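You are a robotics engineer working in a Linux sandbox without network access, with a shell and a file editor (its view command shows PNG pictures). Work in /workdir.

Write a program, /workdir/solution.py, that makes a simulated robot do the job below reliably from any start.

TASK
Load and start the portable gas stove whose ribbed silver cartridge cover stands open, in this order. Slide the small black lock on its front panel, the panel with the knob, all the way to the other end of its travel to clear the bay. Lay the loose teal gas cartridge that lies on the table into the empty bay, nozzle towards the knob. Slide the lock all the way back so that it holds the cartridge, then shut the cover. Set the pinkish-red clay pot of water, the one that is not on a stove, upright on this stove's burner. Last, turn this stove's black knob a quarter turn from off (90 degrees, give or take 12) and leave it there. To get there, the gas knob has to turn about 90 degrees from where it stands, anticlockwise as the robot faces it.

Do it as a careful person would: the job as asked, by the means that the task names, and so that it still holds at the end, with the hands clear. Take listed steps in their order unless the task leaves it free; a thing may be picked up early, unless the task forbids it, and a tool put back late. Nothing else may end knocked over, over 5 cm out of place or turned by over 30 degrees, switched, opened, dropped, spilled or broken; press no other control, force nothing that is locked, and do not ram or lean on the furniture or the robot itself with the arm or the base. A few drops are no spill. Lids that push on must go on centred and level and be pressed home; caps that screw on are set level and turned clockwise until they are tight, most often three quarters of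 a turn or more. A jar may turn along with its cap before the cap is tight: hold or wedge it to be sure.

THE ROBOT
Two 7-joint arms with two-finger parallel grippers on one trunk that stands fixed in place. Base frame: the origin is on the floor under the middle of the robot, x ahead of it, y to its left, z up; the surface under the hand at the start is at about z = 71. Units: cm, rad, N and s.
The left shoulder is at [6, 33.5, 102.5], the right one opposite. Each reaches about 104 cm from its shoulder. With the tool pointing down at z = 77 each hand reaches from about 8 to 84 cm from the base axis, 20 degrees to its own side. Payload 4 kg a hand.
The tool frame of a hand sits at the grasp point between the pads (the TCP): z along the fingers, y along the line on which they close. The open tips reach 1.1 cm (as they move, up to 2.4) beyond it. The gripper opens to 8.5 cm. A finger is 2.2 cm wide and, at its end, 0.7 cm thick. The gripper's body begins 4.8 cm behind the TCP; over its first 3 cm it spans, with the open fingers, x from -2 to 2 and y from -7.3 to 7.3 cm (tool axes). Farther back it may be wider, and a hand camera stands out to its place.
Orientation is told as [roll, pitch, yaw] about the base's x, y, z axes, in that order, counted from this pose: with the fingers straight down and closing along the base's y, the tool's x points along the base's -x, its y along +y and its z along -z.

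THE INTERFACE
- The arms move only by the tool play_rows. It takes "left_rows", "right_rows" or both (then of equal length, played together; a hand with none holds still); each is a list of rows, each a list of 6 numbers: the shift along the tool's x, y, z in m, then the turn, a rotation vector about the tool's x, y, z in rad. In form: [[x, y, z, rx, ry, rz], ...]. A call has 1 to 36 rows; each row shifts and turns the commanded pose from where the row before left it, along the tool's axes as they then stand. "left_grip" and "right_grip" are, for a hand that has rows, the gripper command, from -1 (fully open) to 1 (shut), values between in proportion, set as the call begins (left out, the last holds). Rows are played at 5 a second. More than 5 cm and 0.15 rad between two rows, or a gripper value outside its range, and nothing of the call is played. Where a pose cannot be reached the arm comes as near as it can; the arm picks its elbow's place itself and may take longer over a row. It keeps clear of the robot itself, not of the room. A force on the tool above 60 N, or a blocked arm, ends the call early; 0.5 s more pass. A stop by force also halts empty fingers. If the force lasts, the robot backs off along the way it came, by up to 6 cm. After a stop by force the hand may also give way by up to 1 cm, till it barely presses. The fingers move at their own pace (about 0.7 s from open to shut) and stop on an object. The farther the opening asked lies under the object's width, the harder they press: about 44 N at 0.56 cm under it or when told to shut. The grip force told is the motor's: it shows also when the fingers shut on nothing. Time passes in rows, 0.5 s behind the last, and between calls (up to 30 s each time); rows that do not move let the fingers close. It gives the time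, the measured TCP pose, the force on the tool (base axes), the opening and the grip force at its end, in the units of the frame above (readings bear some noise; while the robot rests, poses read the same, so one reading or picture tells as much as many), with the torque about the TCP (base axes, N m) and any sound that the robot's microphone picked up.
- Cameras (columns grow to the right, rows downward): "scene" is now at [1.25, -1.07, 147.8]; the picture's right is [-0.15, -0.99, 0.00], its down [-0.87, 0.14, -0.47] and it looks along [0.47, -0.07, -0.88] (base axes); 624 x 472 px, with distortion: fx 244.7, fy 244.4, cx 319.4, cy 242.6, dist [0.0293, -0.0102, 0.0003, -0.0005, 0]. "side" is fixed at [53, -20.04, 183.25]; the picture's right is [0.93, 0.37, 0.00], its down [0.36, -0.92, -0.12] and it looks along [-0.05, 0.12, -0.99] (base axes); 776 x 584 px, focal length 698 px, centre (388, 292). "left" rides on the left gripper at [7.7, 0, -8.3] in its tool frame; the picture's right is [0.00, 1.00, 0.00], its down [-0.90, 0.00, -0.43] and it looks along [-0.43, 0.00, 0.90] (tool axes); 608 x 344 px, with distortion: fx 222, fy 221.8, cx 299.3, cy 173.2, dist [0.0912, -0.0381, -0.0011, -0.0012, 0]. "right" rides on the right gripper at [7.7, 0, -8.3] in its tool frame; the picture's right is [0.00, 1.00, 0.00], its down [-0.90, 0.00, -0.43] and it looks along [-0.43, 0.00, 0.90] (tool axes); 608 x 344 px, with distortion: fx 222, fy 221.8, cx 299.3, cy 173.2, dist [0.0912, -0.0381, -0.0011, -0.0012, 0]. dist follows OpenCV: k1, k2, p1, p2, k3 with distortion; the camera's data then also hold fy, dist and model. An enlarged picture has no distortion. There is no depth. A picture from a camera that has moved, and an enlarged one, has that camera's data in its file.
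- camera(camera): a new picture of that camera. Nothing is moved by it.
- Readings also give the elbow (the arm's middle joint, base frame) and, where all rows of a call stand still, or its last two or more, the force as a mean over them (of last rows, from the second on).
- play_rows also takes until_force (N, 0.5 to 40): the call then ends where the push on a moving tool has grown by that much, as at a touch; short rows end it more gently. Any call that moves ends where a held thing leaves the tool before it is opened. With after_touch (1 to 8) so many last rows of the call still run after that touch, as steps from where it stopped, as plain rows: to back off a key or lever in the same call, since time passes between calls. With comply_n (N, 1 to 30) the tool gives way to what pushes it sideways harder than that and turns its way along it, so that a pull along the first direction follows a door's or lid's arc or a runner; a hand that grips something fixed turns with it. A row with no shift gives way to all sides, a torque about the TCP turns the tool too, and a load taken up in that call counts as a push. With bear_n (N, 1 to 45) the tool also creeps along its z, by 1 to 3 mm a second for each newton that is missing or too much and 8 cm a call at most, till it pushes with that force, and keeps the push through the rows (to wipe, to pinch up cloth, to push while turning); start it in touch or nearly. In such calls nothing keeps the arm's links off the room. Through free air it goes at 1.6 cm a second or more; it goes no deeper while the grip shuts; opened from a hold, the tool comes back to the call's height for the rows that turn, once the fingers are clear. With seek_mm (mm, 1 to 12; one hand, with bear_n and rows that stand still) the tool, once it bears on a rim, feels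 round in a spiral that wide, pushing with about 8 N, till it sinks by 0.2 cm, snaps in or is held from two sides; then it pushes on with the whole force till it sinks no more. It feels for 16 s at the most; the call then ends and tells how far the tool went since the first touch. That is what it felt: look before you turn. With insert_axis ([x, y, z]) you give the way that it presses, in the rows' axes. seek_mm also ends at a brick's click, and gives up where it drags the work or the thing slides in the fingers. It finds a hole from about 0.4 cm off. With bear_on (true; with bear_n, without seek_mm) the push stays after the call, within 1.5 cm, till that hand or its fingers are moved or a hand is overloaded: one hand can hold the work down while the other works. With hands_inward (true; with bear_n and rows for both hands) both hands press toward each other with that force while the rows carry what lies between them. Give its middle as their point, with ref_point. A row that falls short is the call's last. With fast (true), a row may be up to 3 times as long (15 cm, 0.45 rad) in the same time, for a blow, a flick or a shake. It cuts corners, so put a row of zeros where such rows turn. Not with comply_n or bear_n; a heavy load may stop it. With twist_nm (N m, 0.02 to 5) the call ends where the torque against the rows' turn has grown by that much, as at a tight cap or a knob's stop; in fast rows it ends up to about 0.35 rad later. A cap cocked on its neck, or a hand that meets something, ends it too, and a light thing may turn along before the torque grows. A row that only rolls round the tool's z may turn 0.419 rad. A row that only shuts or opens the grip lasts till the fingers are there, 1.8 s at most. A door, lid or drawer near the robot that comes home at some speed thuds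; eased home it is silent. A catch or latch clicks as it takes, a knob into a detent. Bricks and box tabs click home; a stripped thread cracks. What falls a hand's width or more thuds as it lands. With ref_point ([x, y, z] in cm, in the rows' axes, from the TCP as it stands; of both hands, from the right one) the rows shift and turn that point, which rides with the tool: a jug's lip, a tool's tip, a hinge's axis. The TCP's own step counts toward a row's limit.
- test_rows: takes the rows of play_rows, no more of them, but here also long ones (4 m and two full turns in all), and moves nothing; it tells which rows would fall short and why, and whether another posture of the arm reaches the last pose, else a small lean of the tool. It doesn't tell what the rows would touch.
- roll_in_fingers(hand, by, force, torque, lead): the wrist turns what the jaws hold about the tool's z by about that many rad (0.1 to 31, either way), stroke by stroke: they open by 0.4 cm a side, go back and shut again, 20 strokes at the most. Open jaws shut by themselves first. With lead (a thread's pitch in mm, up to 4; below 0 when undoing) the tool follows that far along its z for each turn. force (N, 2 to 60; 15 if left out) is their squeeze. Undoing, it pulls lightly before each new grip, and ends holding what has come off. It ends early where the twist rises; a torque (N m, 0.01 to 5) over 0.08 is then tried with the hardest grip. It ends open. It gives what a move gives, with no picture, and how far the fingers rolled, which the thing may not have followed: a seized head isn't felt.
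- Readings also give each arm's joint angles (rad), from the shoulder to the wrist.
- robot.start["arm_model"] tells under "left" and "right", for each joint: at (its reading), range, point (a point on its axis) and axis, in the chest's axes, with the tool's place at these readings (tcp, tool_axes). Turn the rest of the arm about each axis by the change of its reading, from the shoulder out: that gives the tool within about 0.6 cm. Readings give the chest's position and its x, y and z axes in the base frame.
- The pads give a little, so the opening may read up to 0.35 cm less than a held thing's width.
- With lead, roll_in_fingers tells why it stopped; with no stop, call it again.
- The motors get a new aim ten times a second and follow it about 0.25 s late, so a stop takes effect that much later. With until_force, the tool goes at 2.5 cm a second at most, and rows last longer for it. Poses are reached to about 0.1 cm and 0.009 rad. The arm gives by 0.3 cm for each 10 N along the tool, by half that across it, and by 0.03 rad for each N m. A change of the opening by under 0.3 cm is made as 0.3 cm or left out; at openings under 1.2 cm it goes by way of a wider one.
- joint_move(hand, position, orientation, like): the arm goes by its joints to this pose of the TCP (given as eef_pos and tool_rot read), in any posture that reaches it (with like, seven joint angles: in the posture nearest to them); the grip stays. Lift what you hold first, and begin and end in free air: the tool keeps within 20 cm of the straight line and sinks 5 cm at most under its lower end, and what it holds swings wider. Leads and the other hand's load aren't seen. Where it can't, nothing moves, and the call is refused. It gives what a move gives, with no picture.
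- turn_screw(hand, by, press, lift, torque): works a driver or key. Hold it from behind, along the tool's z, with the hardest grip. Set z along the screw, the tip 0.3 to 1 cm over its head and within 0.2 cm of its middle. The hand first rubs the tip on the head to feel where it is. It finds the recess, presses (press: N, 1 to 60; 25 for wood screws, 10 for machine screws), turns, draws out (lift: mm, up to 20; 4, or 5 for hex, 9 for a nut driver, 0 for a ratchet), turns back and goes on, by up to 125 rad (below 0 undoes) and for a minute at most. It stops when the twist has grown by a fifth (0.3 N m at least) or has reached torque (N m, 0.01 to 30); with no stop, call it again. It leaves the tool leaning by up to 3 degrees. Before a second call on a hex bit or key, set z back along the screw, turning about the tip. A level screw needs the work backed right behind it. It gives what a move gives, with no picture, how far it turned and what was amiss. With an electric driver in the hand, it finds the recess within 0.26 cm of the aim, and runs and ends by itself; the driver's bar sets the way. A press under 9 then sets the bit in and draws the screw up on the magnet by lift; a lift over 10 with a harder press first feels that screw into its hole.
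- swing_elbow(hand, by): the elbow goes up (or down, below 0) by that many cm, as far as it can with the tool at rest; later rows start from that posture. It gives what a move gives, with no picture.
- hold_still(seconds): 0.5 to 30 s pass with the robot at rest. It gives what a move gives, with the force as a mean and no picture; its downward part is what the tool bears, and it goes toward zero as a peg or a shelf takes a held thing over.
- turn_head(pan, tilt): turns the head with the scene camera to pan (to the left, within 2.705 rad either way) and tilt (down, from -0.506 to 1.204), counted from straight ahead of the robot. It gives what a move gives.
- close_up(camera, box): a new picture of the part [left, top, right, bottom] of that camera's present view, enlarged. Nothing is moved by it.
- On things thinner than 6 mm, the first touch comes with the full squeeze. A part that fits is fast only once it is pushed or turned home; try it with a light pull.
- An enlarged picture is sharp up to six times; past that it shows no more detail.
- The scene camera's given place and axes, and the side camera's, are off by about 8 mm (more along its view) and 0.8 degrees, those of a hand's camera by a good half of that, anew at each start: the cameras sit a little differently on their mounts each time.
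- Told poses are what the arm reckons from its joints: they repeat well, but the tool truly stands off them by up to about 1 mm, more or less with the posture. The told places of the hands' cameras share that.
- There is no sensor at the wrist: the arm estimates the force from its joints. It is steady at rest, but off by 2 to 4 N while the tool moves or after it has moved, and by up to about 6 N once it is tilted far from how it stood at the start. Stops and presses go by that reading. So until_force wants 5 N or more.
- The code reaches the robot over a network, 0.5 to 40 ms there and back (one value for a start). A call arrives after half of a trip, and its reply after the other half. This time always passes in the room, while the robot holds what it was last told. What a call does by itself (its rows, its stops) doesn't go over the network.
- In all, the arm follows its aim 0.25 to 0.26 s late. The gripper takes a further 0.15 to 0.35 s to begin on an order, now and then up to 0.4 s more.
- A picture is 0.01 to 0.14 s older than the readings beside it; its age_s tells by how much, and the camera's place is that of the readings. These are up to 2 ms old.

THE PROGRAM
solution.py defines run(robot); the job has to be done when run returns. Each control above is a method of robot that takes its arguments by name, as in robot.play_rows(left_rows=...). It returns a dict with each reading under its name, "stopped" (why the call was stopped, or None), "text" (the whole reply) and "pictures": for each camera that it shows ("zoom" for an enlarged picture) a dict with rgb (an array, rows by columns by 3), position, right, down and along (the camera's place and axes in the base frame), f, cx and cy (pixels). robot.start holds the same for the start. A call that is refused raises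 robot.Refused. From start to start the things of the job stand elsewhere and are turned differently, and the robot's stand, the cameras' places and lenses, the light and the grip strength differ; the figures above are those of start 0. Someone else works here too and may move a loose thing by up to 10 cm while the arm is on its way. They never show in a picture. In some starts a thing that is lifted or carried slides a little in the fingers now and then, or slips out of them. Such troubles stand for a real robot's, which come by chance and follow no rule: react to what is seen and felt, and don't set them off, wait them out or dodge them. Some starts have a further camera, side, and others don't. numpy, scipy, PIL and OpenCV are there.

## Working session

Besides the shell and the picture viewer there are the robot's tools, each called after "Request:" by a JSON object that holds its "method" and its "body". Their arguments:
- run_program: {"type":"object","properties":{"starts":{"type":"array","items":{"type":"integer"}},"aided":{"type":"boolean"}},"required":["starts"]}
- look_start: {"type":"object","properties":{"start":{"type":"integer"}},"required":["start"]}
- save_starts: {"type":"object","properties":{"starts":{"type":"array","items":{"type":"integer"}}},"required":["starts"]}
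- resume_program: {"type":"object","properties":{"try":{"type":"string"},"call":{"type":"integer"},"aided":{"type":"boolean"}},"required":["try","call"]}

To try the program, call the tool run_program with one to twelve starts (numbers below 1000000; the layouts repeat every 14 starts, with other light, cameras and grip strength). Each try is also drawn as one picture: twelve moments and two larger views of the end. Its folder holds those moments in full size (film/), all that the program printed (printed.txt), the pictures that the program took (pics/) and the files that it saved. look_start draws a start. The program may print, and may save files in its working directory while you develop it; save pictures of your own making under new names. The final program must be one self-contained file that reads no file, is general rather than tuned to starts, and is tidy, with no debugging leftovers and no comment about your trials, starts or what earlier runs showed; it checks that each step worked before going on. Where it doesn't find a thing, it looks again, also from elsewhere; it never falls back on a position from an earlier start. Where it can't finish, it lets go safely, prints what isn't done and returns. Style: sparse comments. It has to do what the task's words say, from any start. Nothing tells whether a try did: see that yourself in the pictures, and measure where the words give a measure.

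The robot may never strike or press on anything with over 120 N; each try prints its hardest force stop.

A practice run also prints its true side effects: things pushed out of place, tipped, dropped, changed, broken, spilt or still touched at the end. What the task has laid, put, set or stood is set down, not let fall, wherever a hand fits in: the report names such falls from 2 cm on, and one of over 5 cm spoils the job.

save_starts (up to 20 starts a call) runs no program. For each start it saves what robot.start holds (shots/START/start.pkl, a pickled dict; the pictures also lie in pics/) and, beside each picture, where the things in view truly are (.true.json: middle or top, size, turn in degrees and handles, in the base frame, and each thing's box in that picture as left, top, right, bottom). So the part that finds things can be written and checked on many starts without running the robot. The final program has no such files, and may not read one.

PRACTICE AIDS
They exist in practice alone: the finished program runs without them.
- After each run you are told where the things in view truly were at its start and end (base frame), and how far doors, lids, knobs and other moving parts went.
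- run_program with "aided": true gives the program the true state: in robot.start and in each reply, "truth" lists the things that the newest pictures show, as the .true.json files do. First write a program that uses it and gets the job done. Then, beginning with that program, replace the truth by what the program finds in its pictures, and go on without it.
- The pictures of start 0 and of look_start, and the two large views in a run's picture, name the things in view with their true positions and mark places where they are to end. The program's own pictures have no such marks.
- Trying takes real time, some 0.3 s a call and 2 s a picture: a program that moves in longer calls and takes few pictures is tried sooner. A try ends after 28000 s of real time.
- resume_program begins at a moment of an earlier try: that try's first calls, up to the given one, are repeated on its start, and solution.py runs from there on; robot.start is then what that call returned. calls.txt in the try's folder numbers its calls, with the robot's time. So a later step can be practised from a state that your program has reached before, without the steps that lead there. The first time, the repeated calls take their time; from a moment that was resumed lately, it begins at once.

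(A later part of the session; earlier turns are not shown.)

Request:
{"method": "resume_program", "body": {"try": "020_start7", "call": 34, "aided": true}}

```text
start 7: the program ran to its end; ended at 564 s after 373 calls; force stops 0; side effects: guard was pushed out of place; picture: runs/041_start7/film.png
truly, at the start (base frame, cm): cartridge lock middle [43.9, 6.1, 78.2], slid to 4.2 (shut 0.0, open 4.2); gas cartridge middle [52.8, -17.0, 74.2], turned -90.0 degrees; first stove cartridge bay top [51.1, 4.2, 72.9], turned -86.0 degrees; cartridge cover middle [51.8, -4.2, 77.3], turned to 100.0 degrees (shut 0.0, open 100.0); clay pot middle [91.0, -22.9, 74.5], turned -132.0 degrees; first stove burner top [48.7, 21.2, 80.9], turned -86.0 degrees; gas knob middle [36.0, 2.9, 76.1], turned to 0.0 degrees (shut 0.0, open 100.0); wind guard middle [48.7, 21.2, 80.9], turned -86.0 degrees; gas stove middle [49.0, 16.4, 76.0], turned -86.0 degrees; folded hand towel middle [46.1, 43.1, 72.2], its own corners [[36.7, 48.3, 71.3], [36.6, 47.5, 71.9], [35.7, 46.6, 72.4], [37.3, 48.3, 73.0]], 27% lying open
truly, at the end (base frame, cm): cartridge lock middle [43.9, 10.1, 78.2], slid to 0.0 (shut 0.0, open 4.2); gas cartridge middle [55.7, -33.5, 74.3], turned 95.0 degrees; first stove cartridge bay top [51.5, 4.2, 72.9], turned -85.0 degrees; cartridge cover middle [52.0, -1.7, 79.6], turned to 57.5 degrees (shut 0.0, open 100.0); clay pot middle [91.0, -22.9, 74.5], turned -132.0 degrees; first stove burner top [48.9, 21.1, 80.9], turned -85.0 degrees; gas knob middle [36.4, 2.7, 76.1], turned to 0.0 degrees (shut 0.0, open 100.0); gas stove middle [49.3, 16.3, 76.0], turned -85.0 degrees; wind guard middle [53.0, -15.7, 74.4], turned -85.0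 degrees; wooden pestle middle [48.1, 67.2, 85.1], turned -100.0 degrees; folded hand towel middle [46.1, 43.1, 72.2], its own corners [[36.7, 48.3, 71.3], [36.6, 47.5, 71.9], [35.7, 46.6, 72.4], [37.3, 48.3, 73.0]], 27% lying open; wooden mortar middle [46.7, 70.4, 79.4], turned -50.0 degrees
truly, parts that move: cartridge lock slides from 0 (shut) to 42 (open) mm: 42 at the start, -0 to 42 on the way, 0 at the end; cartridge cover turns from 0 (shut) to 100 (open) degrees: 100 at the start, -0 to 100 on the way, 57.5 at the end; gas knob turns from 0 (shut) to 100 (open) degrees: 0 at the start, 0 to 0 on the way, 0 at the end
  -> ([0.9, -21.3, 3.2], -90.0, 90) cover 100.0 # 23
Interrupted: stopped in row 4 (right hand): the held thing left the tool; the commanded pose is now the measured one
  -> ([0.9, -21.7, 3.3], -90.0, 90) cover 100.0 # 40
Interrupted: stopped in row 4 (right hand): the held thing left the tool; the commanded pose is now the measured one
  -> ([0.9, -21.3, 3.2], -90.0, 90) cover 100.0 # 57
  -> ([2.0, -22.9, 3.2], -85.0, 90) cover 100.0 # 75
   taken at attempt 4
  -> ([2.0, -22.9, 3.2], -85.0, 90) cover -0.0 # 103
  -> ([2.0, -22.9, 3.2], -85.0, 90) cover 100.0 # 120
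  -> ([-6.2, -24.3, 3.3], -83.0, 90) cover 100.0 # 136
   taken at attempt 3
drop at (2, 0.5, 13.5, 0, 0, 15, 1)
  -> ([2.2, 1.3, 12.2], -85.0, 90) cover -0.0 # 180
  -> ([1.9, -23.1, 3.2], -86.0, 90) cover -0.0 # 213
  -> ([1.9, -24.8, 3.2], -85.0, 90) cover -0.0 # 231
  -> ([2.0, -25.0, 3.2], -85.0, 90) cover -0.0 # 248
  -> ([2.0, -25.7, 3.2], -85.0, 90) cover -0.0 # 265
  -> ([2.2, -26.1, 3.2], -85.0, 90) cover -0.0 # 282
  -> ([2.2, -26.6, 3.2], -85.0, 90) cover -0.0 # 299
  -> ([2.3, -27.0, 3.2], -85.0, 90) cover -0.0 # 324
  -> ([2.4, -38.0, 3.3], 95.0, 90) cover 57.5 # 341
FAILED
```

```bash
cd /workdir && ls && wc -l src/*.py && cat build.sh && cat lg && cat src/a_see.py
```

```text
build.sh
dev
exp.sh
lg
pics
runs
shots
solution.py
src
start0
  439 src/a_see.py
  779 src/b_act.py
   55 src/z_dev.py
 1273 total
cd /workdir
if [ "$1" = final ]; then cat src/a_see.py src/b_act.py > solution.py; else cat src/a_see.py src/b_act.py src/z_dev.py > solution.py; fi
python -c "import solution" && wc -l solution.py
#!/bin/sh
# lg run from-pattern [count]
cat runs/$1*/log.txt | sed "s/'until_force'/uf/; s/'right_grip': \(-\?[0-9.]\{3,4\}\)[0-9]*/g \1/; s/stopped in row \([0-9]*\) (right hand): the/STOP \1/; s/force on the tool changed by.*/touch/" | sed -n "/${2:-.}/,\$p" | if [ -z "$Q" ]; then sed 's/ q \[[^]]*\]//'; else cat; fi | grep -v "${X:-^$}" | head -${3:-400} | cut -c1-${W:-190}
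"""Load and light a portable gas stove with the right arm.

Lengths are in cm, angles in degrees, poses are 4x4 matrices.
Stove frame: origin on the table under the bay's centre line, level with the burner;
x from the front panel to the back, y from the bay to the burner, z up.
Cartridge frame: origin at its middle, x toward the nozzle.
Pot frame: origin under its foot, x through its ears.
"""
from collections import namedtuple
from contextlib import contextmanager
from itertools import chain, product

import cv2
import numpy as np
from numpy.linalg import inv, norm
from scipy.ndimage import gaussian_filter1d, map_coordinates
from scipy.optimize import least_squares
from scipy.spatial.transform import Rotation

TABLE_ABOUT = 71.0
GUARD_X, GUARD_Y, GUARD_TOP = (-13.0, 13.0), (4.86, 29.67), 13.28
SIGN_X, SIGN_Y, SIGN_Z = -12.78, (11.66, 25.1), (2.85, 4.48)
RING, RING_RADIUS = (-13.12, 0.02, 5.13), 2.34
BURNER = (0.0, 17.2, 9.9)
BAY_MIDDLE = (1.06, 0.0, 5.15)
LOCK_HOLDING, LOCK_CLEAR = 5.45, 9.65
HINGE = (1.0, -4.17, 4.2)
COVER_TOP, COVER_OPEN = 8.9, 100
KNOB_HEIGHT, KNOB_FACE, KNOB_LENGTH = 5.13, -15.98, 4.6
CARTRIDGE_RADIUS, CARTRIDGE_HALF = 3.2, 10.15
LABEL_RADIUS, LABEL_ENDS = 3.3, (-6.91, 4.35)
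POT_RADIUS, POT_RIM, EAR_REACH, EAR_HALF_ANGLE = 10.1, 7.0, 1.06, 26.5
POT_BELLY = [(7.5, 0.6), (8.3, 1.7), (9.05, 3.0), (9.6, 4.3)]
POT_LIP = [(10.14, 6.4), (10.08, 7.0)]
WIDE_OPEN = 8.52


# ---------------------------------------------------------------- poses

def at(x=0.0, y=0.0, z=0.0):
    pose = np.eye(4)
    pose[:3, 3] = x, y, z
    return pose


def turn(axes, degrees):
    pose = np.eye(4)
    pose[:3, :3] = Rotation.from_euler(axes, degrees, degrees=True).as_matrix()
    return pose


def nudge(change):
    pose = at(*change[:3])
    pose[:3, :3] = cv2.Rodrigues(np.radians(change[3:]))[0]
    return pose


def moved(pose, points):
    return np.asarray(points, float) @ pose[:3, :3].T + pose[:3, 3]


def distance(a, b):
    return norm(a[:3, 3] - b[:3, 3])


def angle_between(a, b):
    return np.degrees(Rotation.from_matrix(a[:3, :3].T @ b[:3, :3]).magnitude())


def heading(direction):
    return np.degrees(np.arctan2(direction[1], direction[0]))


def grid(xs, ys, zs):
    return np.stack(np.meshgrid(xs, ys, zs, indexing="ij"), -1).astype(float)


def fingertip(opening):
    """How far the tips reach beyond the TCP; the fingers swing on 5.7 cm links."""
    return np.sqrt(5.715 ** 2 - (opening / 2 - 0.5) ** 2) - 3.2


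DOWN = turn("y", 180)
PAD_SIDE = at(1.1) @ turn("xz", [90, 90])


# ---------------------------------------------------------------- pictures

def colour_map(rgb, name):
    """About 1 where the picture has the named colour and 0 where it has not."""
    r, g, b = np.moveaxis(rgb.astype(np.float32), -1, 0)
    total = r + g + b + 40
    usual = np.median(total)
    if name == "dark":
        return 1.5 - total / (0.5 * usual)
    if name == "grey":
        return (b - 0.5 * r) / (0.12 * usual)
    if name == "orange":
        return (r - b) / (0.2 * usual)
    if name == "blue":
        return ((b - r) / total - 0.08) / 0.15
    if name == "flame":
        return (b - r) / (0.25 * usual)
    if name in ("teal", "teal on white"):
        teal = cv2.morphologyEx((np.minimum(g, b) - r) / total / 0.15, cv2.MORPH_CLOSE, np.ones((5, 5)))
        return teal if name == "teal" else np.maximum(teal, 0)
    return (np.minimum(r - g, 0.5 * (r - g) + 2 * (b - g)) / total - 0.02) / 0.1


class View:
    def __init__(self, picture, tool=None):
        self.rgb, self.tool = picture["rgb"], tool
        self.pose = at(*picture["position"])
        axes = np.column_stack([picture[key] for key in ("right", "down", "along")])
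        self.pose[:3, :3] = Rotation.from_matrix(axes).as_matrix()
        self.focal = np.array([picture["f"], picture.get("fy", picture["f"])])
        self.centre = np.array([picture["cx"], picture["cy"]]) - 0.5
        self.lens = picture.get("dist", np.zeros(5))
        self.clear = np.zeros(self.rgb.shape[:2], np.uint8)
        self.clear[3:-3, 3:-3] = 1
        self.maps = {}

    def project(self, pose, points):
        local = moved(inv(self.pose) @ pose, points)
        x, y = np.moveaxis(local[..., :2] / np.maximum(local[..., 2:], 0.1), -1, 0).clip(-9, 9)
        k1, k2, p1, p2, k3 = self.lens
        r2 = np.minimum(x * x + y * y, 2.8)
        gain = 1 + r2 * (k1 + r2 * (k2 + r2 * k3))
        bent = [x * gain + 2 * p1 * x * y + p2 * (r2 + 2 * x * x),
                y * gain + 2 * p2 * x * y + p1 * (r2 + 2 * y * y)]
        return np.stack(bent, -1) * self.focal + self.centre

    def correct(self, mount):
        self.pose = self.tool @ mount @ inv(self.tool) @ self.pose

    def hide_fingers(self, opening):
        half, tip = opening / 2, fingertip(opening)
        pad = [(half, tip), (half + 1.4, tip - 0.6), (half + 1.5, tip - 4.5), (half, tip - 4.5)]
        links = [(half - 0.2, tip - 4), (half + 3, tip - 4.2), (7.3, -6), (0, -6)]
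        for side in (-1, 1):
            for outline, depth in ((pad, 1.3), (links, 2.0)):
                corners = [(x, side * y, z) for y, z in outline for x in (-depth, depth)]
                hull = cv2.convexHull(np.int32(self.project(self.tool, corners)))
                cv2.fillConvexPoly(self.clear, hull, 0)
        self.clear = cv2.erode(self.clear, np.ones((5, 5), np.uint8))

    def read(self, colour, pixels):
        """The colour's strength at these pixels; NaN where they are out of sight."""
        if colour not in self.maps:
            self.maps[colour] = colour_map(self.rgb, colour)
        where = [pixels[..., 1], pixels[..., 0]]
        seen = map_coordinates(self.clear, where, order=0) > 0
        return np.where(seen, map_coordinates(self.maps[colour], where, order=1), np.nan)

    def sample(self, colour, pose, points):
        return self.read(colour, self.project(pose, points))


# ---------------------------------------------------------------- outlines

# The colour lies inside the edge, or along it where the edge is a thin stripe.
Edge = namedtuple("Edge", "points outward colour stripe", defaults=[False])


def polygon(corners, colour, spacing):
    corners = np.array(corners, float)
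    edges = []
    for a, b in zip(corners, np.roll(corners, -1, 0)):
        count = max(2, round(norm(b - a) / spacing))
        points = np.linspace(a, b, count + 2)[1:-1]
        outward = (a + b) / 2 - corners.mean(0)
        edges.append(Edge(points, np.tile(outward / norm(outward), (count, 1)), colour))
    return edges


def around_x(angles):
    return np.column_stack([0 * angles, np.cos(angles), np.sin(angles)])


def around_z(degrees):
    return np.roll(around_x(np.radians(degrees)), -1, 1)


def pad_outline(opening):
    """The grey side faces of both pads, in the frame PAD_SIDE."""
    inner, outer = opening / 2 + 0.19, opening / 2 + 0.72
    base, tip = fingertip(opening) - 3.76, fingertip(opening) - 0.3
    corners = np.array([(inner, base, 0), (outer, base, 0), (outer, tip, 0), (inner, tip, 0)])
    return [edge for side in (-1, 1) for edge in polygon(corners * [side, 1, 1], "grey", 0.2)]


def guard_outline(eye):
    """The wind guard's rim, where the eye sees the black inside of its walls."""
    (front, rear), (right, left) = GUARD_X, GUARD_Y
    corners = [(front, right), (rear, right), (rear, left), (front, left)]
    edges = polygon([(x, y, GUARD_TOP) for x, y in corners], "dark", 0.6)
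    return [edge for edge in edges if (edge.points[0] - eye) @ edge.outward[0] > 2]


def stove_outline(eye):
    """From above, the wind guard's rim; from the front, the blue sign and the knob's ring."""
    if eye[0] > -24:
        return guard_outline(eye)
    (right, left), (low, high) = SIGN_Y, SIGN_Z
    sign = [(SIGN_X, right, low), (SIGN_X, left, low), (SIGN_X, left, high), (SIGN_X, right, high)]
    radial = around_x(np.arctan2(eye[2] - KNOB_HEIGHT, eye[1]) + np.linspace(-1.5, 1.5, 50))
    ring = Edge(RING_RADIUS * radial + RING, radial, "orange", True)
    return polygon(sign, "blue", 0.3)[1:] + [ring]


def facing_side(eye, shares):
    """Directions round the cartridge: 0 faces the eye, -1 and 1 are its flanks."""
    half = np.arccos(min(0.9, LABEL_RADIUS / norm(eye[1:])))
    return around_x(np.arctan2(eye[2], eye[1]) + half * np.asarray(shares))


def label_ends(eye):
    arc = LABEL_RADIUS * facing_side(eye, np.linspace(-0.8, 0.8, 20))
    return [Edge(arc + (end, 0, 0), np.tile([np.sign(end), 0, 0], (20, 1)), "teal on white")
            for end in LABEL_ENDS]


def label_outline(eye):
    along = np.linspace(*LABEL_ENDS, 32)[1:-1, None] * [1, 0, 0]
    return label_ends(eye) + [Edge(along + LABEL_RADIUS * radial, np.tile(radial, (30, 1)), "teal")
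                              for radial in facing_side(eye, (-1, 1))]


def pot_outline(eye):
    """In each direction round the pot's middle, the point of it that stands out farthest."""
    angles = np.arange(0.0, 360.0)
    off_ear = ((angles + 90) % 180 - 90) / EAR_HALF_ANGLE
    ears = EAR_REACH * np.maximum(1 - off_ear ** 2, 0)[:, None] ** 0.7
    rings = [around_z(angles) * radius + (0, 0, z) for radius, z in POT_BELLY]
    rings += [around_z(angles) * (radius + ears) + (0, 0, z) for radius, z in POT_LIP]
    points, middle = np.vstack(rings), np.array([0, 0, 4.0])
    rays = (points - eye) / norm(points - eye, axis=1, keepdims=True)
    side = np.cross(middle - eye, (0, 0, 1))
    up = np.cross(side, middle - eye) / norm(middle - eye)
    sectors = np.degrees(np.arctan2(rays @ up, rays @ side)) // 3
    order = np.lexsort((rays @ (middle - eye), sectors))
    points = points[order[np.unique(sectors[order], return_index=True)[1]]]
    return [Edge(points, (points - middle) / POT_RADIUS, "red")]


def cover_outline(eye):
    """The red patches on the shut cover."""
    patches = [((-6.7, -4.1), (-1.4, 3.5)), ((3.5, 6.5), (-1.4, -0.2)), ((7.1, 10.6), (1.4, 3.5))]
    return [edge for (x0, x1), (y0, y1) in patches for edge in polygon(
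        [(x, y, COVER_TOP) for x, y in ((x0, y0), (x1, y0), (x1, y1), (x0, y1))], "orange", 0.3)]


def mark_outline(eye):
    points = np.linspace((KNOB_FACE, 0, 0.8), (KNOB_FACE, 0, 1.8), 12)
    return [Edge(points, np.tile([0, 1, 0], (12, 1)), "orange", True)]


# ---------------------------------------------------------------- matching

def search(view, edges, frames, span, step, gap):
    """Slides a flat outline over each frame's xy plane; gives the best contrast and its pose."""
    points = np.vstack([edge.points for edge in edges])
    outward = np.vstack([edge.outward for edge in edges])
    middle = points.mean(0)
    size = int(np.abs(points - middle).max() / step + gap / step) + 2
    kernel = np.zeros((2 * size + 1, 2 * size + 1), np.float32)
    for sign in (1, -1):
        cells = np.rint((points - middle - sign * gap * outward)[:, :2] / step).astype(int) + size
        np.add.at(kernel, tuple(cells.T), sign / len(points))
    ticks = step * np.arange(-int(span / step) - size, int(span / step) + size + 1)
    plane = grid(ticks, ticks, [0])[:, :, 0]
    best = (0.0, frames[0])
    for frame in frames:
        flat = np.nan_to_num(view.sample(edges[0].colour, frame, plane + middle)).clip(0, 1)
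        score = cv2.filter2D(cv2.blur(flat, (3, 3)), -1, kernel)[size:-size, size:-size]
        i, j = np.unravel_index(score.argmax(), score.shape)
        if score[i, j] > best[0]:
            best = (score[i, j], frame @ at(ticks[i + size], ticks[j + size]))
    return best


def snap(view, pose, edge, reach):
    """Looks across an edge for its place in the picture: pixels, normals, found, in sight."""
    pixels = view.project(pose, edge.points)
    along = np.gradient(pixels, axis=0)
    along /= norm(along, axis=1, keepdims=True) + 1e-9
    across = along[:, ::-1] * [1, -1]
    outward = view.project(pose, edge.points + 0.1 * edge.outward) - pixels
    across *= np.sign((across * outward).sum(1, keepdims=True))
    margin = 24 if edge.stripe else 12
    offsets = np.arange(-4 * reach - margin, 4 * reach + margin + 1) / 4
    scan = pixels[:, None] + offsets[:, None] * across[:, None]
    profile = np.mean([view.read(edge.colour, scan + k * along[:, None]) for k in (-1, 0, 1)], 0)
    if edge.stripe:
        strength = -130 * gaussian_filter1d(profile, 8, order=2, truncate=3, mode="nearest")
    else:
        strength = -12 * gaussian_filter1d(profile, 4, order=1, truncate=3, mode="nearest")
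    strength, offsets = strength[:, margin:-margin], offsets[margin:-margin]
    in_sight = np.isfinite(strength[:, len(offsets) // 2])
    strength = np.nan_to_num(strength) * (1 - 0.4 * (offsets / reach) ** 2)
    peak = strength.argmax(1)
    found = in_sight & (strength.max(1) > 0.12) & (np.abs(offsets[peak]) < reach)
    return pixels + offsets[peak, None] * across, across, found, in_sight


def fit(sightings, place, spread, reaches=(8, 5, 3, 3)):
    """Adjusts the numbers that place(numbers, view) turns into a pose till the outlines match.

    sightings are (view, outline) pairs; spread tells how far from zero each number may lie.
    Gives the numbers and the share of the outline in sight that matches in the worst view.
    """
    def misses(scaled):
        return [((view.project(place(scaled * spread, view), points) - pixels) * across).sum(1)
                for view, points, pixels, across in matches]

    def costs(scaled):
        return np.r_[reach / 4 * np.arctan(np.concatenate(misses(scaled)) * 4 / reach), scaled]

    scaled = np.zeros(len(spread))
    for reach in reaches:
        matches, in_sight = [], []
        for view, outline in sightings:
            pose = place(scaled * spread, view)
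            snaps = [(edge.points, *snap(view, pose, edge, reach))
                     for edge in outline((inv(pose) @ view.pose)[:3, 3])]
            points, pixels, across, found, seen = map(np.concatenate, zip(*snaps))
            matches.append((view, points[found], pixels[found], across[found]))
            in_sight.append(max(seen.sum(), 20))
        scaled = least_squares(costs, scaled).x
    matching = [np.sum(np.abs(miss) < 1.5) for miss in misses(scaled)]
    return scaled * spread, min(np.divide(matching, in_sight))


def fit_pose(sightings, guess, spread, **options):
    change, support = fit(sightings, lambda change, view: guess @ nudge(change), spread, **options)
    return guess @ nudge(change), support


def mount_by_pads(views, openings):
    """The hand camera's correction, in the tool frame, that lays the pads on their pictures."""
    tool = views[0].tool
    planes = [tool @ PAD_SIDE @ at(z=depth) for depth in np.arange(-1.8, 1.9, 0.1)]
    _, guess = search(views[0], pad_outline(openings[0]), planes, 2.2, 0.05, 0.13)
    sightings = [(view, lambda eye, opening=opening: pad_outline(opening))
                 for view, opening in zip(views, openings)]
    pads, support = fit_pose(sightings, guess, [1, 1, 1, 0.1, 0.1, 0.1], reaches=(4, 3, 2))
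    return PAD_SIDE @ inv(pads) @ tool, support


def fit_stove_and_mount(views, guess):
    """The pads leave the camera's turn about them open; views of the level stove settle it."""
    def twist(change):
        return at(1.1) @ nudge([0, 0, 0, *change[4:]]) @ at(-1.1)

    def stove(change):
        return guess @ at(*change[:3]) @ turn("z", change[3])

    change, support = fit([(view, stove_outline) for view in views],
                          lambda change, view: view.tool @ inv(view.tool @ twist(change)) @ stove(change),
                          [1, 1, 1, 2, 0.2, 0.2, 0.2])
    return stove(change), twist(change), support


def spot_stove(view, near, span, yaws, eye=BURNER):
    frames = [near @ at(y=BURNER[1]) @ turn("z", yaw) @ at(y=-BURNER[1]) for yaw in yaws]
    contrast, pose = search(view, guard_outline(eye), frames, span, 0.5, 0.9)
    return pose if contrast > 0.4 else None


def spot_cartridge(view, near, span):
    flat = [(LABEL_ENDS[0], -3.2, 0), (LABEL_ENDS[1], -3.2, 0),
            (LABEL_ENDS[1], 3.2, 0), (LABEL_ENDS[0], 3.2, 0)]
    frames = [at(*near) @ turn("z", yaw) for yaw in range(0, 180, 6)]
    contrast, pose = search(view, polygon(flat, "teal", 0.4), frames, span, 0.4, 0.9)
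    return pose if contrast > 0.35 else None


def nozzle_forward(view, pose):
    """The label fits either way round; at the nozzle's end its white border is narrower."""
    def nozzle_there(way):
        arc = CARTRIDGE_RADIUS * facing_side((inv(way) @ view.pose)[:3, 3], np.linspace(-0.7, 0.7, 21))
        border, beyond = (view.sample("dark", way, [arc + (LABEL_ENDS[1] + x, 0, 0) for x in xs])
                          for xs in ((0.5, 0.7, 0.9), (1.6, 1.8, 2.0)))
        wood = view.sample("orange", way, grid(np.linspace(8.3, 9.4, 6), [-0.4, 0, 0.4], [0]))
        return np.percentile(np.nan_to_num(abs(border - beyond)), 60) - np.nan_to_num(wood, nan=0.5).mean()

    return max(pose, pose @ at(sum(LABEL_ENDS)) @ turn("z", 180), key=nozzle_there)


def spot_pot(view, near, span):
    radial = around_z(np.arange(0, 360, 3))
    rim = Edge(POT_RADIUS * radial + (0, 0, POT_RIM), radial, "red")
    contrast, pose = search(view, [rim], [at(*near)], span, 0.4, 1.2)
    return pose if contrast > 0.55 else None


def cover_frame(angle):
    return at(*HINGE) @ turn("x", angle) @ inv(at(*HINGE))


def knob_frame(angle):
    return at(z=KNOB_HEIGHT) @ turn("x", -angle)


def lock_place(view, stove):
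    """Where along the panel the lock's black tab stands out against the table, or None."""
    places = np.arange(LOCK_HOLDING - 0.6, LOCK_CLEAR + 0.6, 0.05)
    across = np.arange(-1.2, 1.21, 0.1)
    weights = np.where(np.abs(across) < 0.75, 1 / 15, -1 / 10)
    strip = grid([-14.7, -14.45, -14.2], across, [6.0])[:, :, 0]
    contrast = np.nan_to_num([view.sample("dark", stove @ at(y=y), strip).mean(0) @ weights
                              for y in places])
    return places[contrast.argmax()] if contrast.max() > 0.15 else None


def cover_angle(view, stove):
    """How far a nearly shut cover stands open, or None."""
    (angle,), support = fit([(view, cover_outline)], lambda x, view: stove @ cover_frame(x[0]), [5])
    return angle if support > 0.5 else None


def knob_angle(view, stove):
    """The turn of the knob's orange mark from off, or None."""
    def contrast(angle):
        strip = grid([KNOB_FACE], [-0.4, 0, 0.4], np.linspace(0.8, 1.8, 8))[0]
        left, middle, right = view.sample("orange", stove @ knob_frame(angle), strip)
        return np.nan_to_num(middle - np.maximum(left, right)).mean()

    guess = max(range(-8, 110, 2), key=contrast)
    change, support = fit([(view, mark_outline)],
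                          lambda x, view: stove @ knob_frame(guess + x[0]) @ at(y=x[1]),
                          [10, 0.2], reaches=(4, 3))
    return guess + change[0] if contrast(guess) > 0.15 and support > 0.45 else None


def flame_seen(view, stove):
    radial = around_z(np.arange(0, 360, 2))
    ring = [radial * radius + (0, BURNER[1], z) for radius in (3.5, 4, 4.5, 5) for z in (7.5, 8.2, 8.9)]
    return np.sum(view.sample("flame", stove, ring) > 0.5)
```

```bash
cd /workdir && sed -n 1,520p src/b_act.py
```

```text
# ---------------------------------------------------------------- the arm

STILL = [0.0] * 6


class Unfinished(Exception):
    pass


class Blocked(Unfinished):
    pass


def back(pose, length):
    return pose @ at(z=-length)


def raised(pose, height):
    return at(z=max(0.0, height - pose[2, 3])) @ pose


def by_tips(pose, opening):
    """The TCP's pose that puts the fingertips at this one."""
    return back(pose, fingertip(opening))


def wrist_turn(pose):
    """The hand's turn about the vertical, counted so that the wrist's stop lies at both ends."""
    return (heading(pose[:, 1]) + 210) % 360 - 300


def stretch(pose):
    """How far the wrist is from the right shoulder."""
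    return norm(back(pose, 31)[:3, 3] - SHOULDER)


def row(start, end):
    step = inv(start) @ end
    return [*(step[:3, 3] / 100).tolist(), *Rotation.from_matrix(step[:3, :3]).as_rotvec().tolist()]


def rows_along(path):
    return [row(start, end) for start, end in zip(path, path[1:])]


def legs(start, poses):
    """Start and end of each leg through the poses; long turns go round the wrist's stop."""
    for pose in poses:
        swing = wrist_turn(pose) - wrist_turn(start)
        if abs(swing) > 140:
            halfway = turn("z", swing / 2) @ start
            halfway[:3, 3] = (start + pose)[:3, 3] / 2
            yield start, halfway
            start = halfway
        yield start, pose
        start = pose


def eased(start, end, speed):
    """Poses from start to end, one a row, setting off and arriving gently."""
    change = np.array(row(start, end))
    change = np.r_[100 * change[:3], np.degrees(change[3:])]
    rows = max(norm(change[:3]) * 5 / speed, norm(change[3:]) / min(7.5, 1.5 + 0.4 * speed))
    count = int(np.clip(np.ceil(rows * np.pi / 2), 1, 34))
    return [start @ nudge(change * (1 - np.cos(np.pi * k / count)) / 2) for k in range(1, count + 1)]


class Arm:
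    def __init__(self, robot, side):
        self.robot, self.side, self.reading = robot, side, robot.start
        self.held_width = 0.0

    @property
    def pose(self):
        angles = np.degrees(self.reading[f"{self.side}_tool_rot"])
        return at(*self.reading[f"{self.side}_eef_pos"]) @ turn("xyz", angles) @ DOWN

    @property
    def opening(self):
        return self.reading[f"{self.side}_gripper_width"]

    @property
    def holding(self):
        return self.opening > max(0.25, self.held_width - 0.6)

    def view(self):
        return View(self.robot.camera(camera=self.side)["pictures"][self.side], self.pose)

    def play(self, rows, opening=None, **options):
        if opening is not None:
            options[f"{self.side}_grip"] = float(np.clip(1 - 2 * opening / WIDE_OPEN, -1, 1))
        self.reading = self.robot.play_rows(**{f"{self.side}_rows": rows}, **options)

    def grip(self, opening):
        self.play([STILL], opening)
        self.held_width = self.opening

    def move(self, *poses, speed=22.0, **options):
        """Goes through the poses at up to speed cm/s; tells whether it got to the last."""
        path = [self.pose]
        for start, end in legs(path[0], poses):
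            path += eased(start, end, speed)
        rows = rows_along(path) + [STILL]
        for first in range(0, len(rows), 36):
            self.play(rows[first:first + 36], **options)
            if self.reading["stopped"]:
                return False
        return distance(self.pose, poses[-1]) < 2 and angle_between(self.pose, poses[-1]) < 5

    def reach(self, *poses, **options):
        if not self.move(*poses, **options):
            raise Blocked(self.reading["stopped"] or "a pose is out of the arm's reach")

    def lower(self, pose, **options):
        """Feels its way to a pose, past one early stop; tells whether it came near."""
        for _ in range(2):
            self.move(pose, **options)
            if distance(self.pose, pose) < 1.3:
                return True
        return False

    def can_reach(self, *poses):
        rows = [row(*leg) for leg in legs(self.pose, poses)]
        return "every row is in reach" in self.robot.test_rows(**{f"{self.side}_rows": rows})["text"]

    def swing(self, pose, **options):
        """Goes to a pose in free air, by the joints where the straight way fails."""
        if not self.can_reach(pose):
            angles = Rotation.from_matrix(pose[:3, :3] @ DOWN[:3, :3]).as_euler("xyz")
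            self.reading = self.robot.joint_move(hand=self.side, position=pose[:3, 3].tolist(),
                                                 orientation=angles.tolist(), like=ELBOW_UP)
        self.reach(pose, **options)


# ---------------------------------------------------------------- the job

SHOULDER = np.array([6.0, -33.5, 102.5])
ELBOW_UP = [0.0, 0.8, -0.8, 1.3, 0.6, 1.2, 2.2]
LONGEST_STRETCH = 70.5
LIFTING_RANGE = 78.0
CLEAR_HEIGHT = 23.0
POT_OPENING = 3.8
LEFT_ASIDE = at(35, 45, 112) @ DOWN
RIGHT_ASIDE = at(50, -36, 103) @ DOWN
GUARD_VIEW = at(-10, 15, 27) @ turn("x", 10) @ DOWN
OVERVIEW = at(-10, 3, 25) @ turn("x", 6) @ DOWN
HIGH_FRONT_VIEW = at(-20, 8, 24) @ turn("y", -12) @ DOWN
FRONT_VIEW = at(-20.5, 4, 14) @ turn("y", -22) @ DOWN
CARTRIDGE_GRIP = at(-7.8, 0, 1.3) @ turn("x", 180)


def aimed(target, away, slant, yaw=0.0):
    """The tool's pose that shows the target from away cm off and slant degrees off the vertical."""
    camera = at(7.7, 0, -8.3) @ turn("y", -25.5)
    return at(*target) @ turn("z", yaw) @ turn("y", -slant) @ DOWN @ at(z=-away) @ inv(camera)


def viewpoint(target, away):
    """The steepest view of the target that the arm reaches."""
    yaw = min(heading(target - SHOULDER), 10)
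    poses = [aimed(target, away, slant, yaw) for slant in range(15, 61, 5)]
    return next((pose for pose in poses if stretch(pose) < 68), poses[-1])


def hand_points(opening):
    """Points that fill the fingers, the gripper's body and its camera, in the tool frame."""
    half, tip = opening / 2, fingertip(opening)
    points = [grid(np.arange(2, 10), np.arange(-4.5, 4.6, 0.5), [-7, -9, -11]).reshape(-1, 3)]
    for rise in np.arange(0, 12, 0.5):
        inner, depth = (half, 1.1) if rise < 4 else (0, 2)
        outer = min(half + 0.7 + 0.2 * rise + 0.7 * max(0, rise - 3.5), 7.3)
        ys = np.linspace(inner, outer, int(2 * (outer - inner)) + 2)
        points.append(grid(np.linspace(-depth, depth, 7), np.r_[-ys, ys], [tip - rise]).reshape(-1, 3))
    return np.vstack(points)


def crowding(points, stove, cover_turn, pot):
    """A measure of how much these points press on the table, the stove and the pot."""
    (front, rear), (right, left) = GUARD_X, GUARD_Y
    body = [((-999, -999, -99), (999, 999, 0)), ((front, HINGE[1], 0), (rear, left, 5)),
            ((-6.5, 10.7, 0), (6.5, 23.7, BURNER[2])),
            ((-16, HINGE[1], 0), (-9.5, right, 8.5)), ((11.7, HINGE[1], 0), (rear, right, 8.5))]
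    body += [((x - 0.3, right, 0), (x + 0.3, left, GUARD_TOP)) for x in GUARD_X]
    body += [((front, y - 0.3, 0), (rear, y + 0.3, GUARD_TOP)) for y in GUARD_Y]
    cover = [((-10, *HINGE[1:]), (12, -3.6, COVER_TOP)), ((-10, HINGE[1], 8.4), (12, 4.5, COVER_TOP))]
    gaps = []
    for frame, boxes in ((stove, body), (stove @ cover_frame(cover_turn), cover)):
        local = moved(inv(frame), points)
        gaps += [np.maximum(low - local, local - high).max(1) for low, high in boxes]
    if pot is not None:
        x, y, z = moved(inv(pot), points).T
        gaps.append(np.maximum(np.hypot(x, y) - 7.4 - 0.5 * z, z - POT_RIM))
    return np.sqrt(np.sum(np.maximum(0.6 - np.min(gaps, axis=0), 0))) / 3


def pot_grips(pot, bearings, depth, pitches):
    """Grips on the pot's wall that are clear of the ears and within reach, the easiest first."""
    grips = []
    for bearing in bearings:
        off_ear = abs((bearing - heading(pot[:, 0]) + 90) % 180 - 90)
        wall = (at(*pot[:3, 3]) @ turn("z", bearing) @ at(9.4 - 0.3 * depth, 0, POT_RIM - depth)
                @ turn("z", 90) @ turn("x", 23))
        for pitch in pitches:
            grip = wall @ turn("y", -pitch) @ DOWN
            cost = (abs(pitch) / 10 + abs(bearing + 130) / 30
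                    + max(0, 60 - off_ear) / 10 + max(0, stretch(grip) - 66) / 2)
            if off_ear > EAR_HALF_ANGLE + 14 and stretch(grip) < LONGEST_STRETCH:
                grips.append((cost, bearing, grip))
    return [entry[1:] for entry in sorted(grips, key=lambda entry: entry[0])]


def outreach(points):
    return norm(points[..., :2] - SHOULDER[:2], axis=-1)


class Job:
    def __init__(self, robot):
        self.robot = robot
        self.arm = Arm(robot, "right")
        self.mount = np.eye(4)
        self.table = TABLE_ABOUT
        self.stove = self.rim = self.overview = self.pot_nearby = None
        self.taken_from = None
        self.tried = []

    # ---- letting go

    def let_go(self):
        (_, opening), self.taken_from = self.taken_from, None
        self.arm.grip(opening)
        self.arm.move(back(self.arm.pose, 9), speed=10)

    def put_back(self):
        """Sets what the hand holds down where it was taken."""
        grip, height = self.taken_from[0], self.table + CLEAR_HEIGHT
        way = [at(z=3) @ grip] if self.arm.pose[2, 3] > grip[2, 3] + 5 else []
        if norm((self.arm.pose - grip)[:2, 3]) > 4:
            way = [raised(self.arm.pose, height), raised(grip, height), at(z=3) @ grip]
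        for pose in way:
            if self.arm.holding:
                self.arm.move(pose, speed=12)
        if self.arm.holding:
            self.arm.lower(at(z=-0.3) @ grip, speed=4, until_force=10)
        self.let_go()

    @contextmanager
    def attempt(self):
        """Ends an attempt in which the arm is blocked, and puts back whatever is still held."""
        try:
            yield
        except Blocked as trouble:
            print(f"Interrupted: {trouble}")
        if self.taken_from is not None:
            self.put_back()

    # ---- looking

    def look(self):
        view = self.arm.view()
        view.correct(self.mount)
        view.hide_fingers(self.arm.opening)
        return view

    def travel(self, pose, **options):
        """Takes the empty hand to a pose, over the top of the stove."""
        height = self.table + CLEAR_HEIGHT
        if self.arm.pose[2, 3] < height - 2:
            self.arm.move(raised(self.arm.pose, height))
        self.arm.swing(raised(pose, height), **options)
        if pose[2, 3] < height:
            self.arm.reach(pose)

    def look_from(self, pose):
        self.travel(pose, opening=WIDE_OPEN)
        return self.look()

    def survey(self):
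        """Views of the table: by the head, then with the hand out of its way, then by the hand."""
        def scene():
            return View(self.robot.camera(camera="scene")["pictures"]["scene"])

        yield scene()
        self.travel(RIGHT_ASIDE)
        for pan in (-0.5, 0.5, 0.0):
            self.robot.turn_head(pan=pan, tilt=0.95)
            yield scene()
        for y in (-30, 0, 20):
            yield self.look_from(aimed((62, y, self.table), 48, 35))

    def calibrate(self):
        for y in (0, 12, 24):
            self.arm.swing(at(y=y) @ RIGHT_ASIDE, opening=WIDE_OPEN)
            views, openings = [], []
            for opening in (WIDE_OPEN, 2.2):
                self.arm.grip(opening)
                views.append(self.arm.view())
                openings.append(self.arm.opening)
            self.mount, support = mount_by_pads(views, openings)
            if support > 0.7:
                return
        raise Unfinished("the hand camera does not show the fingers")

    def find_stove(self):
        for view in self.survey():
            guess = spot_stove(view, at(60, -15, self.table), 50, range(-45, 46, 3))
            if guess is not None and self.measure_stove(guess):
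                return
        raise Unfinished("the stove was not found")

    def measure_stove(self, rough):
        views = [self.look_from(rough @ pose) for pose in (GUARD_VIEW, HIGH_FRONT_VIEW)]
        eye = (inv(rough) @ views[0].pose)[:3, 3]
        for height in sorted(range(-8, 9), key=abs):
            guess = spot_stove(views[0], rough @ at(z=height), 12, range(-12, 13, 2), eye)
            if guess is None:
                continue
            guess, support = fit_pose([(view, stove_outline) for view in views], guess, [1, 1, 1, 0, 0, 2])
            if support > 0.5:
                break
        else:
            return False
        views.append(self.look_from(guess @ FRONT_VIEW))
        stove, twist, support = fit_stove_and_mount(views, guess)
        if support < 0.5:
            return False
        self.stove, self.table, self.mount = stove, stove[2, 3], twist @ self.mount
        self.rim = stove
        self.rim, _ = self.view_from_above()
        return True

    def view_from_above(self):
        self.overview = self.look_from(self.stove @ OVERVIEW)
        return fit_pose([(self.overview, stove_outline)], self.rim, [1, 1, 0, 0, 0, 2], reaches=(14, 8, 4, 3))

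    def view_from_front(self):
        view = self.look_from(self.stove @ FRONT_VIEW)
        stove, support = fit_pose([(view, stove_outline)], self.stove, [0.5, 0.5, 0.03, 0, 0, 1],
                                  reaches=(14, 8, 4, 3))
        if support > 0.6:
            self.stove = stove
        return view

    def inspect(self):
        """Looks at the stove from above, and measures it anew if its loose wind guard has moved."""
        rim, support = self.view_from_above()
        if support < 0.4 or distance(rim, self.rim) > 1.2:
            if not self.measure_stove(self.stove):
                self.find_stove()
        elif distance(rim, self.rim) > 0.3 or angle_between(rim, self.rim) > 1:
            self.view_from_front()
            self.rim, _ = self.view_from_above()

    def prepare(self):
        Arm(self.robot, "left").move(LEFT_ASIDE)
        self.robot.turn_head(pan=0.0, tilt=0.95)
        self.calibrate()
        self.find_stove()

    # ---- the lock

    def slide_lock(self, goal):
        opening, way = 2.7, np.sign(goal - (LOCK_HOLDING + LOCK_CLEAR) / 2)

        def astride(y):
            return by_tips(self.stove @ at(-14.4, y, 5.2) @ turn("y", -38) @ DOWN, opening)

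        for attempt in range(5):
            place = lock_place(self.overview, self.stove)
            if place is not None and way * (goal - place) < 0.3:
                return
            if place is not None:
                self.travel(back(astride(place), 4.5), opening=opening)
                if self.arm.move(astride(place), speed=5, until_force=8):
                    self.arm.move(astride(goal + way * (0.95 + 0.15 * attempt)), speed=5, until_force=14)
                    self.arm.move(self.arm.pose @ at(y=-0.6 * way), speed=5)
                self.arm.move(back(self.arm.pose, 4.5), speed=12)
            self.inspect()
        raise Unfinished("the lock did not reach the end of its travel")

    # ---- the cartridge

    def see_cartridge(self, views, guess):
        """The cartridge's pose where the views show it lying near the guess, and their support."""
        sightings = [(view, label_outline) for view in views]
        pose, support = fit_pose(sightings, guess, [1, 1, 1.5, 0, 10, 4], reaches=(12, 8, 5, 3, 3))
        yaw = turn("z", heading(pose[:, 0]))
        if pose[2, 3] > self.table + CARTRIDGE_RADIUS + 1.5:
            return at(*pose[:3, 3]) @ yaw @ turn("y", -np.degrees(np.arcsin(pose[2, 0]))), support
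        flat = at(*pose[:2, 3], self.table + CARTRIDGE_RADIUS) @ yaw
        return fit_pose(sightings, flat, [1, 1, 0.1, 0, 0, 4], reaches=(6, 3, 3))

    def view_cartridge(self, near, eye):
        """Looks for the cartridge on the line from the eye to this place on the table."""
        away, heights = 34, [CARTRIDGE_RADIUS]
        higher = near + (eye - near) * 6 / (eye - near)[2]
        if min(self.clearance(near), self.clearance(higher)) < 5:
            near, away, heights = higher, 41, np.arange(CARTRIDGE_RADIUS, 17, 2)
        foot = np.r_[near[:2], self.table]
        views = [self.look_from(viewpoint(foot + (4, 0, 0), away))]
        self.pot_nearby = self.see_pot(views[0], foot, 24)
        guesses = [spot_cartridge(views[0], foot + (0, 0, z), 18) for z in heights]
        fits = [self.see_cartridge(views, guess @ at(along))
                for guess in guesses if guess is not None for along in (0, -1.5, 1.5)]
        pose, support = max(fits, key=lambda entry: entry[1], default=(None, 0))
        if support > 0.35 and pose[2, 3] > self.table + 4:
            views.append(self.look_from(at(*pose[:3, 3]) @ turn("x", 22) @ aimed((0, 0, 0), 31, 0)))
            pose, support = self.see_cartridge(views, pose)
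        return nozzle_forward(views[0], pose) if support > 0.45 else None

    def find_cartridge(self):
        for view in chain([self.overview], self.survey()):
            guess = spot_cartridge(view, (60, -15, self.table + CARTRIDGE_RADIUS), 60)
            pose = None if guess is None else self.view_cartridge(guess[:3, 3], view.pose[:3, 3])
            if pose is not None:
                return pose
        return self.view_cartridge(*moved(self.stove, [(0, 8, 0), (0, 8, 99)]))

    def cartridge_still_there(self, cartridge):
        pose, support = fit_pose([(self.look(), label_outline)], cartridge, [1, 1, 0.1, 0, 0, 4],
                                 reaches=(12, 6, 3, 3))
        return pose if support > 0.4 and distance(pose, cartridge) < 0.7 else None

    def cartridge_in_hand(self):
        """The held cartridge's pose in the tool frame, or None."""
        if not self.arm.holding:
            return None
        view = self.look()
        pose, support = fit_pose([(view, label_outline)], view.tool @ inv(CARTRIDGE_GRIP),
                                 [1, 0.1, 0.7, 0, 6, 1], reaches=(30, 15, 6, 4))
        return inv(view.tool) @ pose if support > 0.4 else None

    def grasp_cartridge(self, cartridge, hold, opening):
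        self.tried.append(cartridge @ hold)
        self.travel(back(cartridge @ hold, 10), opening=opening)
        cartridge = self.cartridge_still_there(cartridge)
        if cartridge is None:
            return False
        grip = cartridge @ hold
        if not self.arm.move(grip, speed=8, until_force=10):
            self.arm.move(back(grip, 10))
            return False
        self.arm.grip(0)
        self.taken_from = grip, opening
        return 5.6 < self.arm.opening < 6.8

    def hindrance(self, grip, hand, cover_turn):
        """Grows with what is in this grip's way, and with each time that it has failed."""
        tried = sum(distance(grip, old) < 1 and angle_between(grip, old) < 8 for old in self.tried)
        return crowding(moved(grip, hand), self.stove, cover_turn, self.pot_nearby) + 0.3 * tried ** 2

    def shift_cartridge(self, cartridge):
        """Brings a cartridge that lies awkwardly to the table beside the stove, nozzle forward."""
        beside = self.stove @ at(2, -23, CARTRIDGE_RADIUS) @ turn("z", 180)
        choices, cover_turn = [], 0 if self.cover_shut() else COVER_OPEN
        on_table = cartridge[2, 3] < self.table + 4
        for rise, opening in [(0.3, WIDE_OPEN), (0.4, 7.5), (1.2, 7.5)] + [(2.5, 7.2)] * int(on_table):
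            points = hand_points(opening)
            for along, lean, flip in product((-7.8, -4, 0, 4), range(-42, 43, 14), (0, 180)):
                upright = at(along, 0, rise) @ turn("xz", [180, flip])
                hold = turn("x", lean) @ upright
                grip = cartridge @ hold
                if -165 < wrist_turn(grip) < 25 and stretch(grip) < LONGEST_STRETCH:
                    cost = (abs(lean) / 200 + abs(along) / 50 + rise ** 2 / 10 - opening / 8
                            + self.hindrance(grip, points, cover_turn))
                    choices.append((cost, rise, opening, hold, upright))
        for _, rise, opening, hold, upright in sorted(choices, key=lambda choice: choice[0])[:10]:
            grip = cartridge @ hold
            if self.arm.can_reach(back(grip, 10), grip):
                break
        else:
            raise Unfinished("the cartridge is out of reach")
        if not self.grasp_cartridge(cartridge, hold, opening):
            return
        if rise > 2:
            # Only the tips hold it, so it is drawn clear close above the table.
            drawn = at(*-11 * grip[:2, 2])
            self.arm.reach(at(z=0.6) @ drawn @ grip, speed=6)
            self.taken_from = drawn @ cartridge @ upright, WIDE_OPEN
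        else:
            self.arm.reach(back(grip, 3), speed=6)
            self.taken_from = beside @ upright, WIDE_OPEN

    def lies_well(self, cartridge):
        """Whether the cartridge is clear of the cover's swing and can be taken by its base."""
        grip = cartridge @ CARTRIDGE_GRIP
        return (self.clearance(moved(cartridge, [(-10, 0, 0), (0, 0, 0), (8, 0, 0)])).min() > 9.5
                and self.hindrance(grip, hand_points(WIDE_OPEN), COVER_OPEN) < 0.35
                and -150 < wrist_turn(grip) < 25 and self.arm.can_reach(back(grip, 10), grip))

    def take_cartridge(self, cartridge):
        self.slide_lock(LOCK_CLEAR)
        if not self.grasp_cartridge(cartridge, CARTRIDGE_GRIP, WIDE_OPEN):
            return False
        self.arm.reach(back(self.arm.pose, 3), speed=8)
        if self.cartridge_in_hand() is None:
            return False
        self.tried.clear()
        return True

    def lay_cartridge(self):
        """Nose first, with the hand leaning away from the wind guard and above the bay's walls."""
        laid = (self.stove @ at(-9.1, -0.3, 4.2) @ turn("y", -12) @ turn("x", 20)
                @ turn("z", 180) @ at(-CARTRIDGE_HALF))
        upward = self.stove[:3, :3] @ (0, -0.2, 1)
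        held = inv(CARTRIDGE_GRIP)
        self.arm.reach(raised(self.arm.pose, self.table + CLEAR_HEIGHT), speed=15)
        for height in (15, 8):
            self.arm.reach(at(*height * upward) @ laid @ inv(held), speed=15)
            held = self.cartridge_in_hand()
            if held is None:
                return
        goal = laid @ inv(held)
        self.arm.reach(at(*6 * upward) @ goal, speed=8)
        if not self.arm.lower(goal, speed=4, until_force=7):
            self.arm.move(at(*10 * upward) @ goal, speed=8)
            return
        self.arm.grip(6.9)
        self.taken_from = None
```

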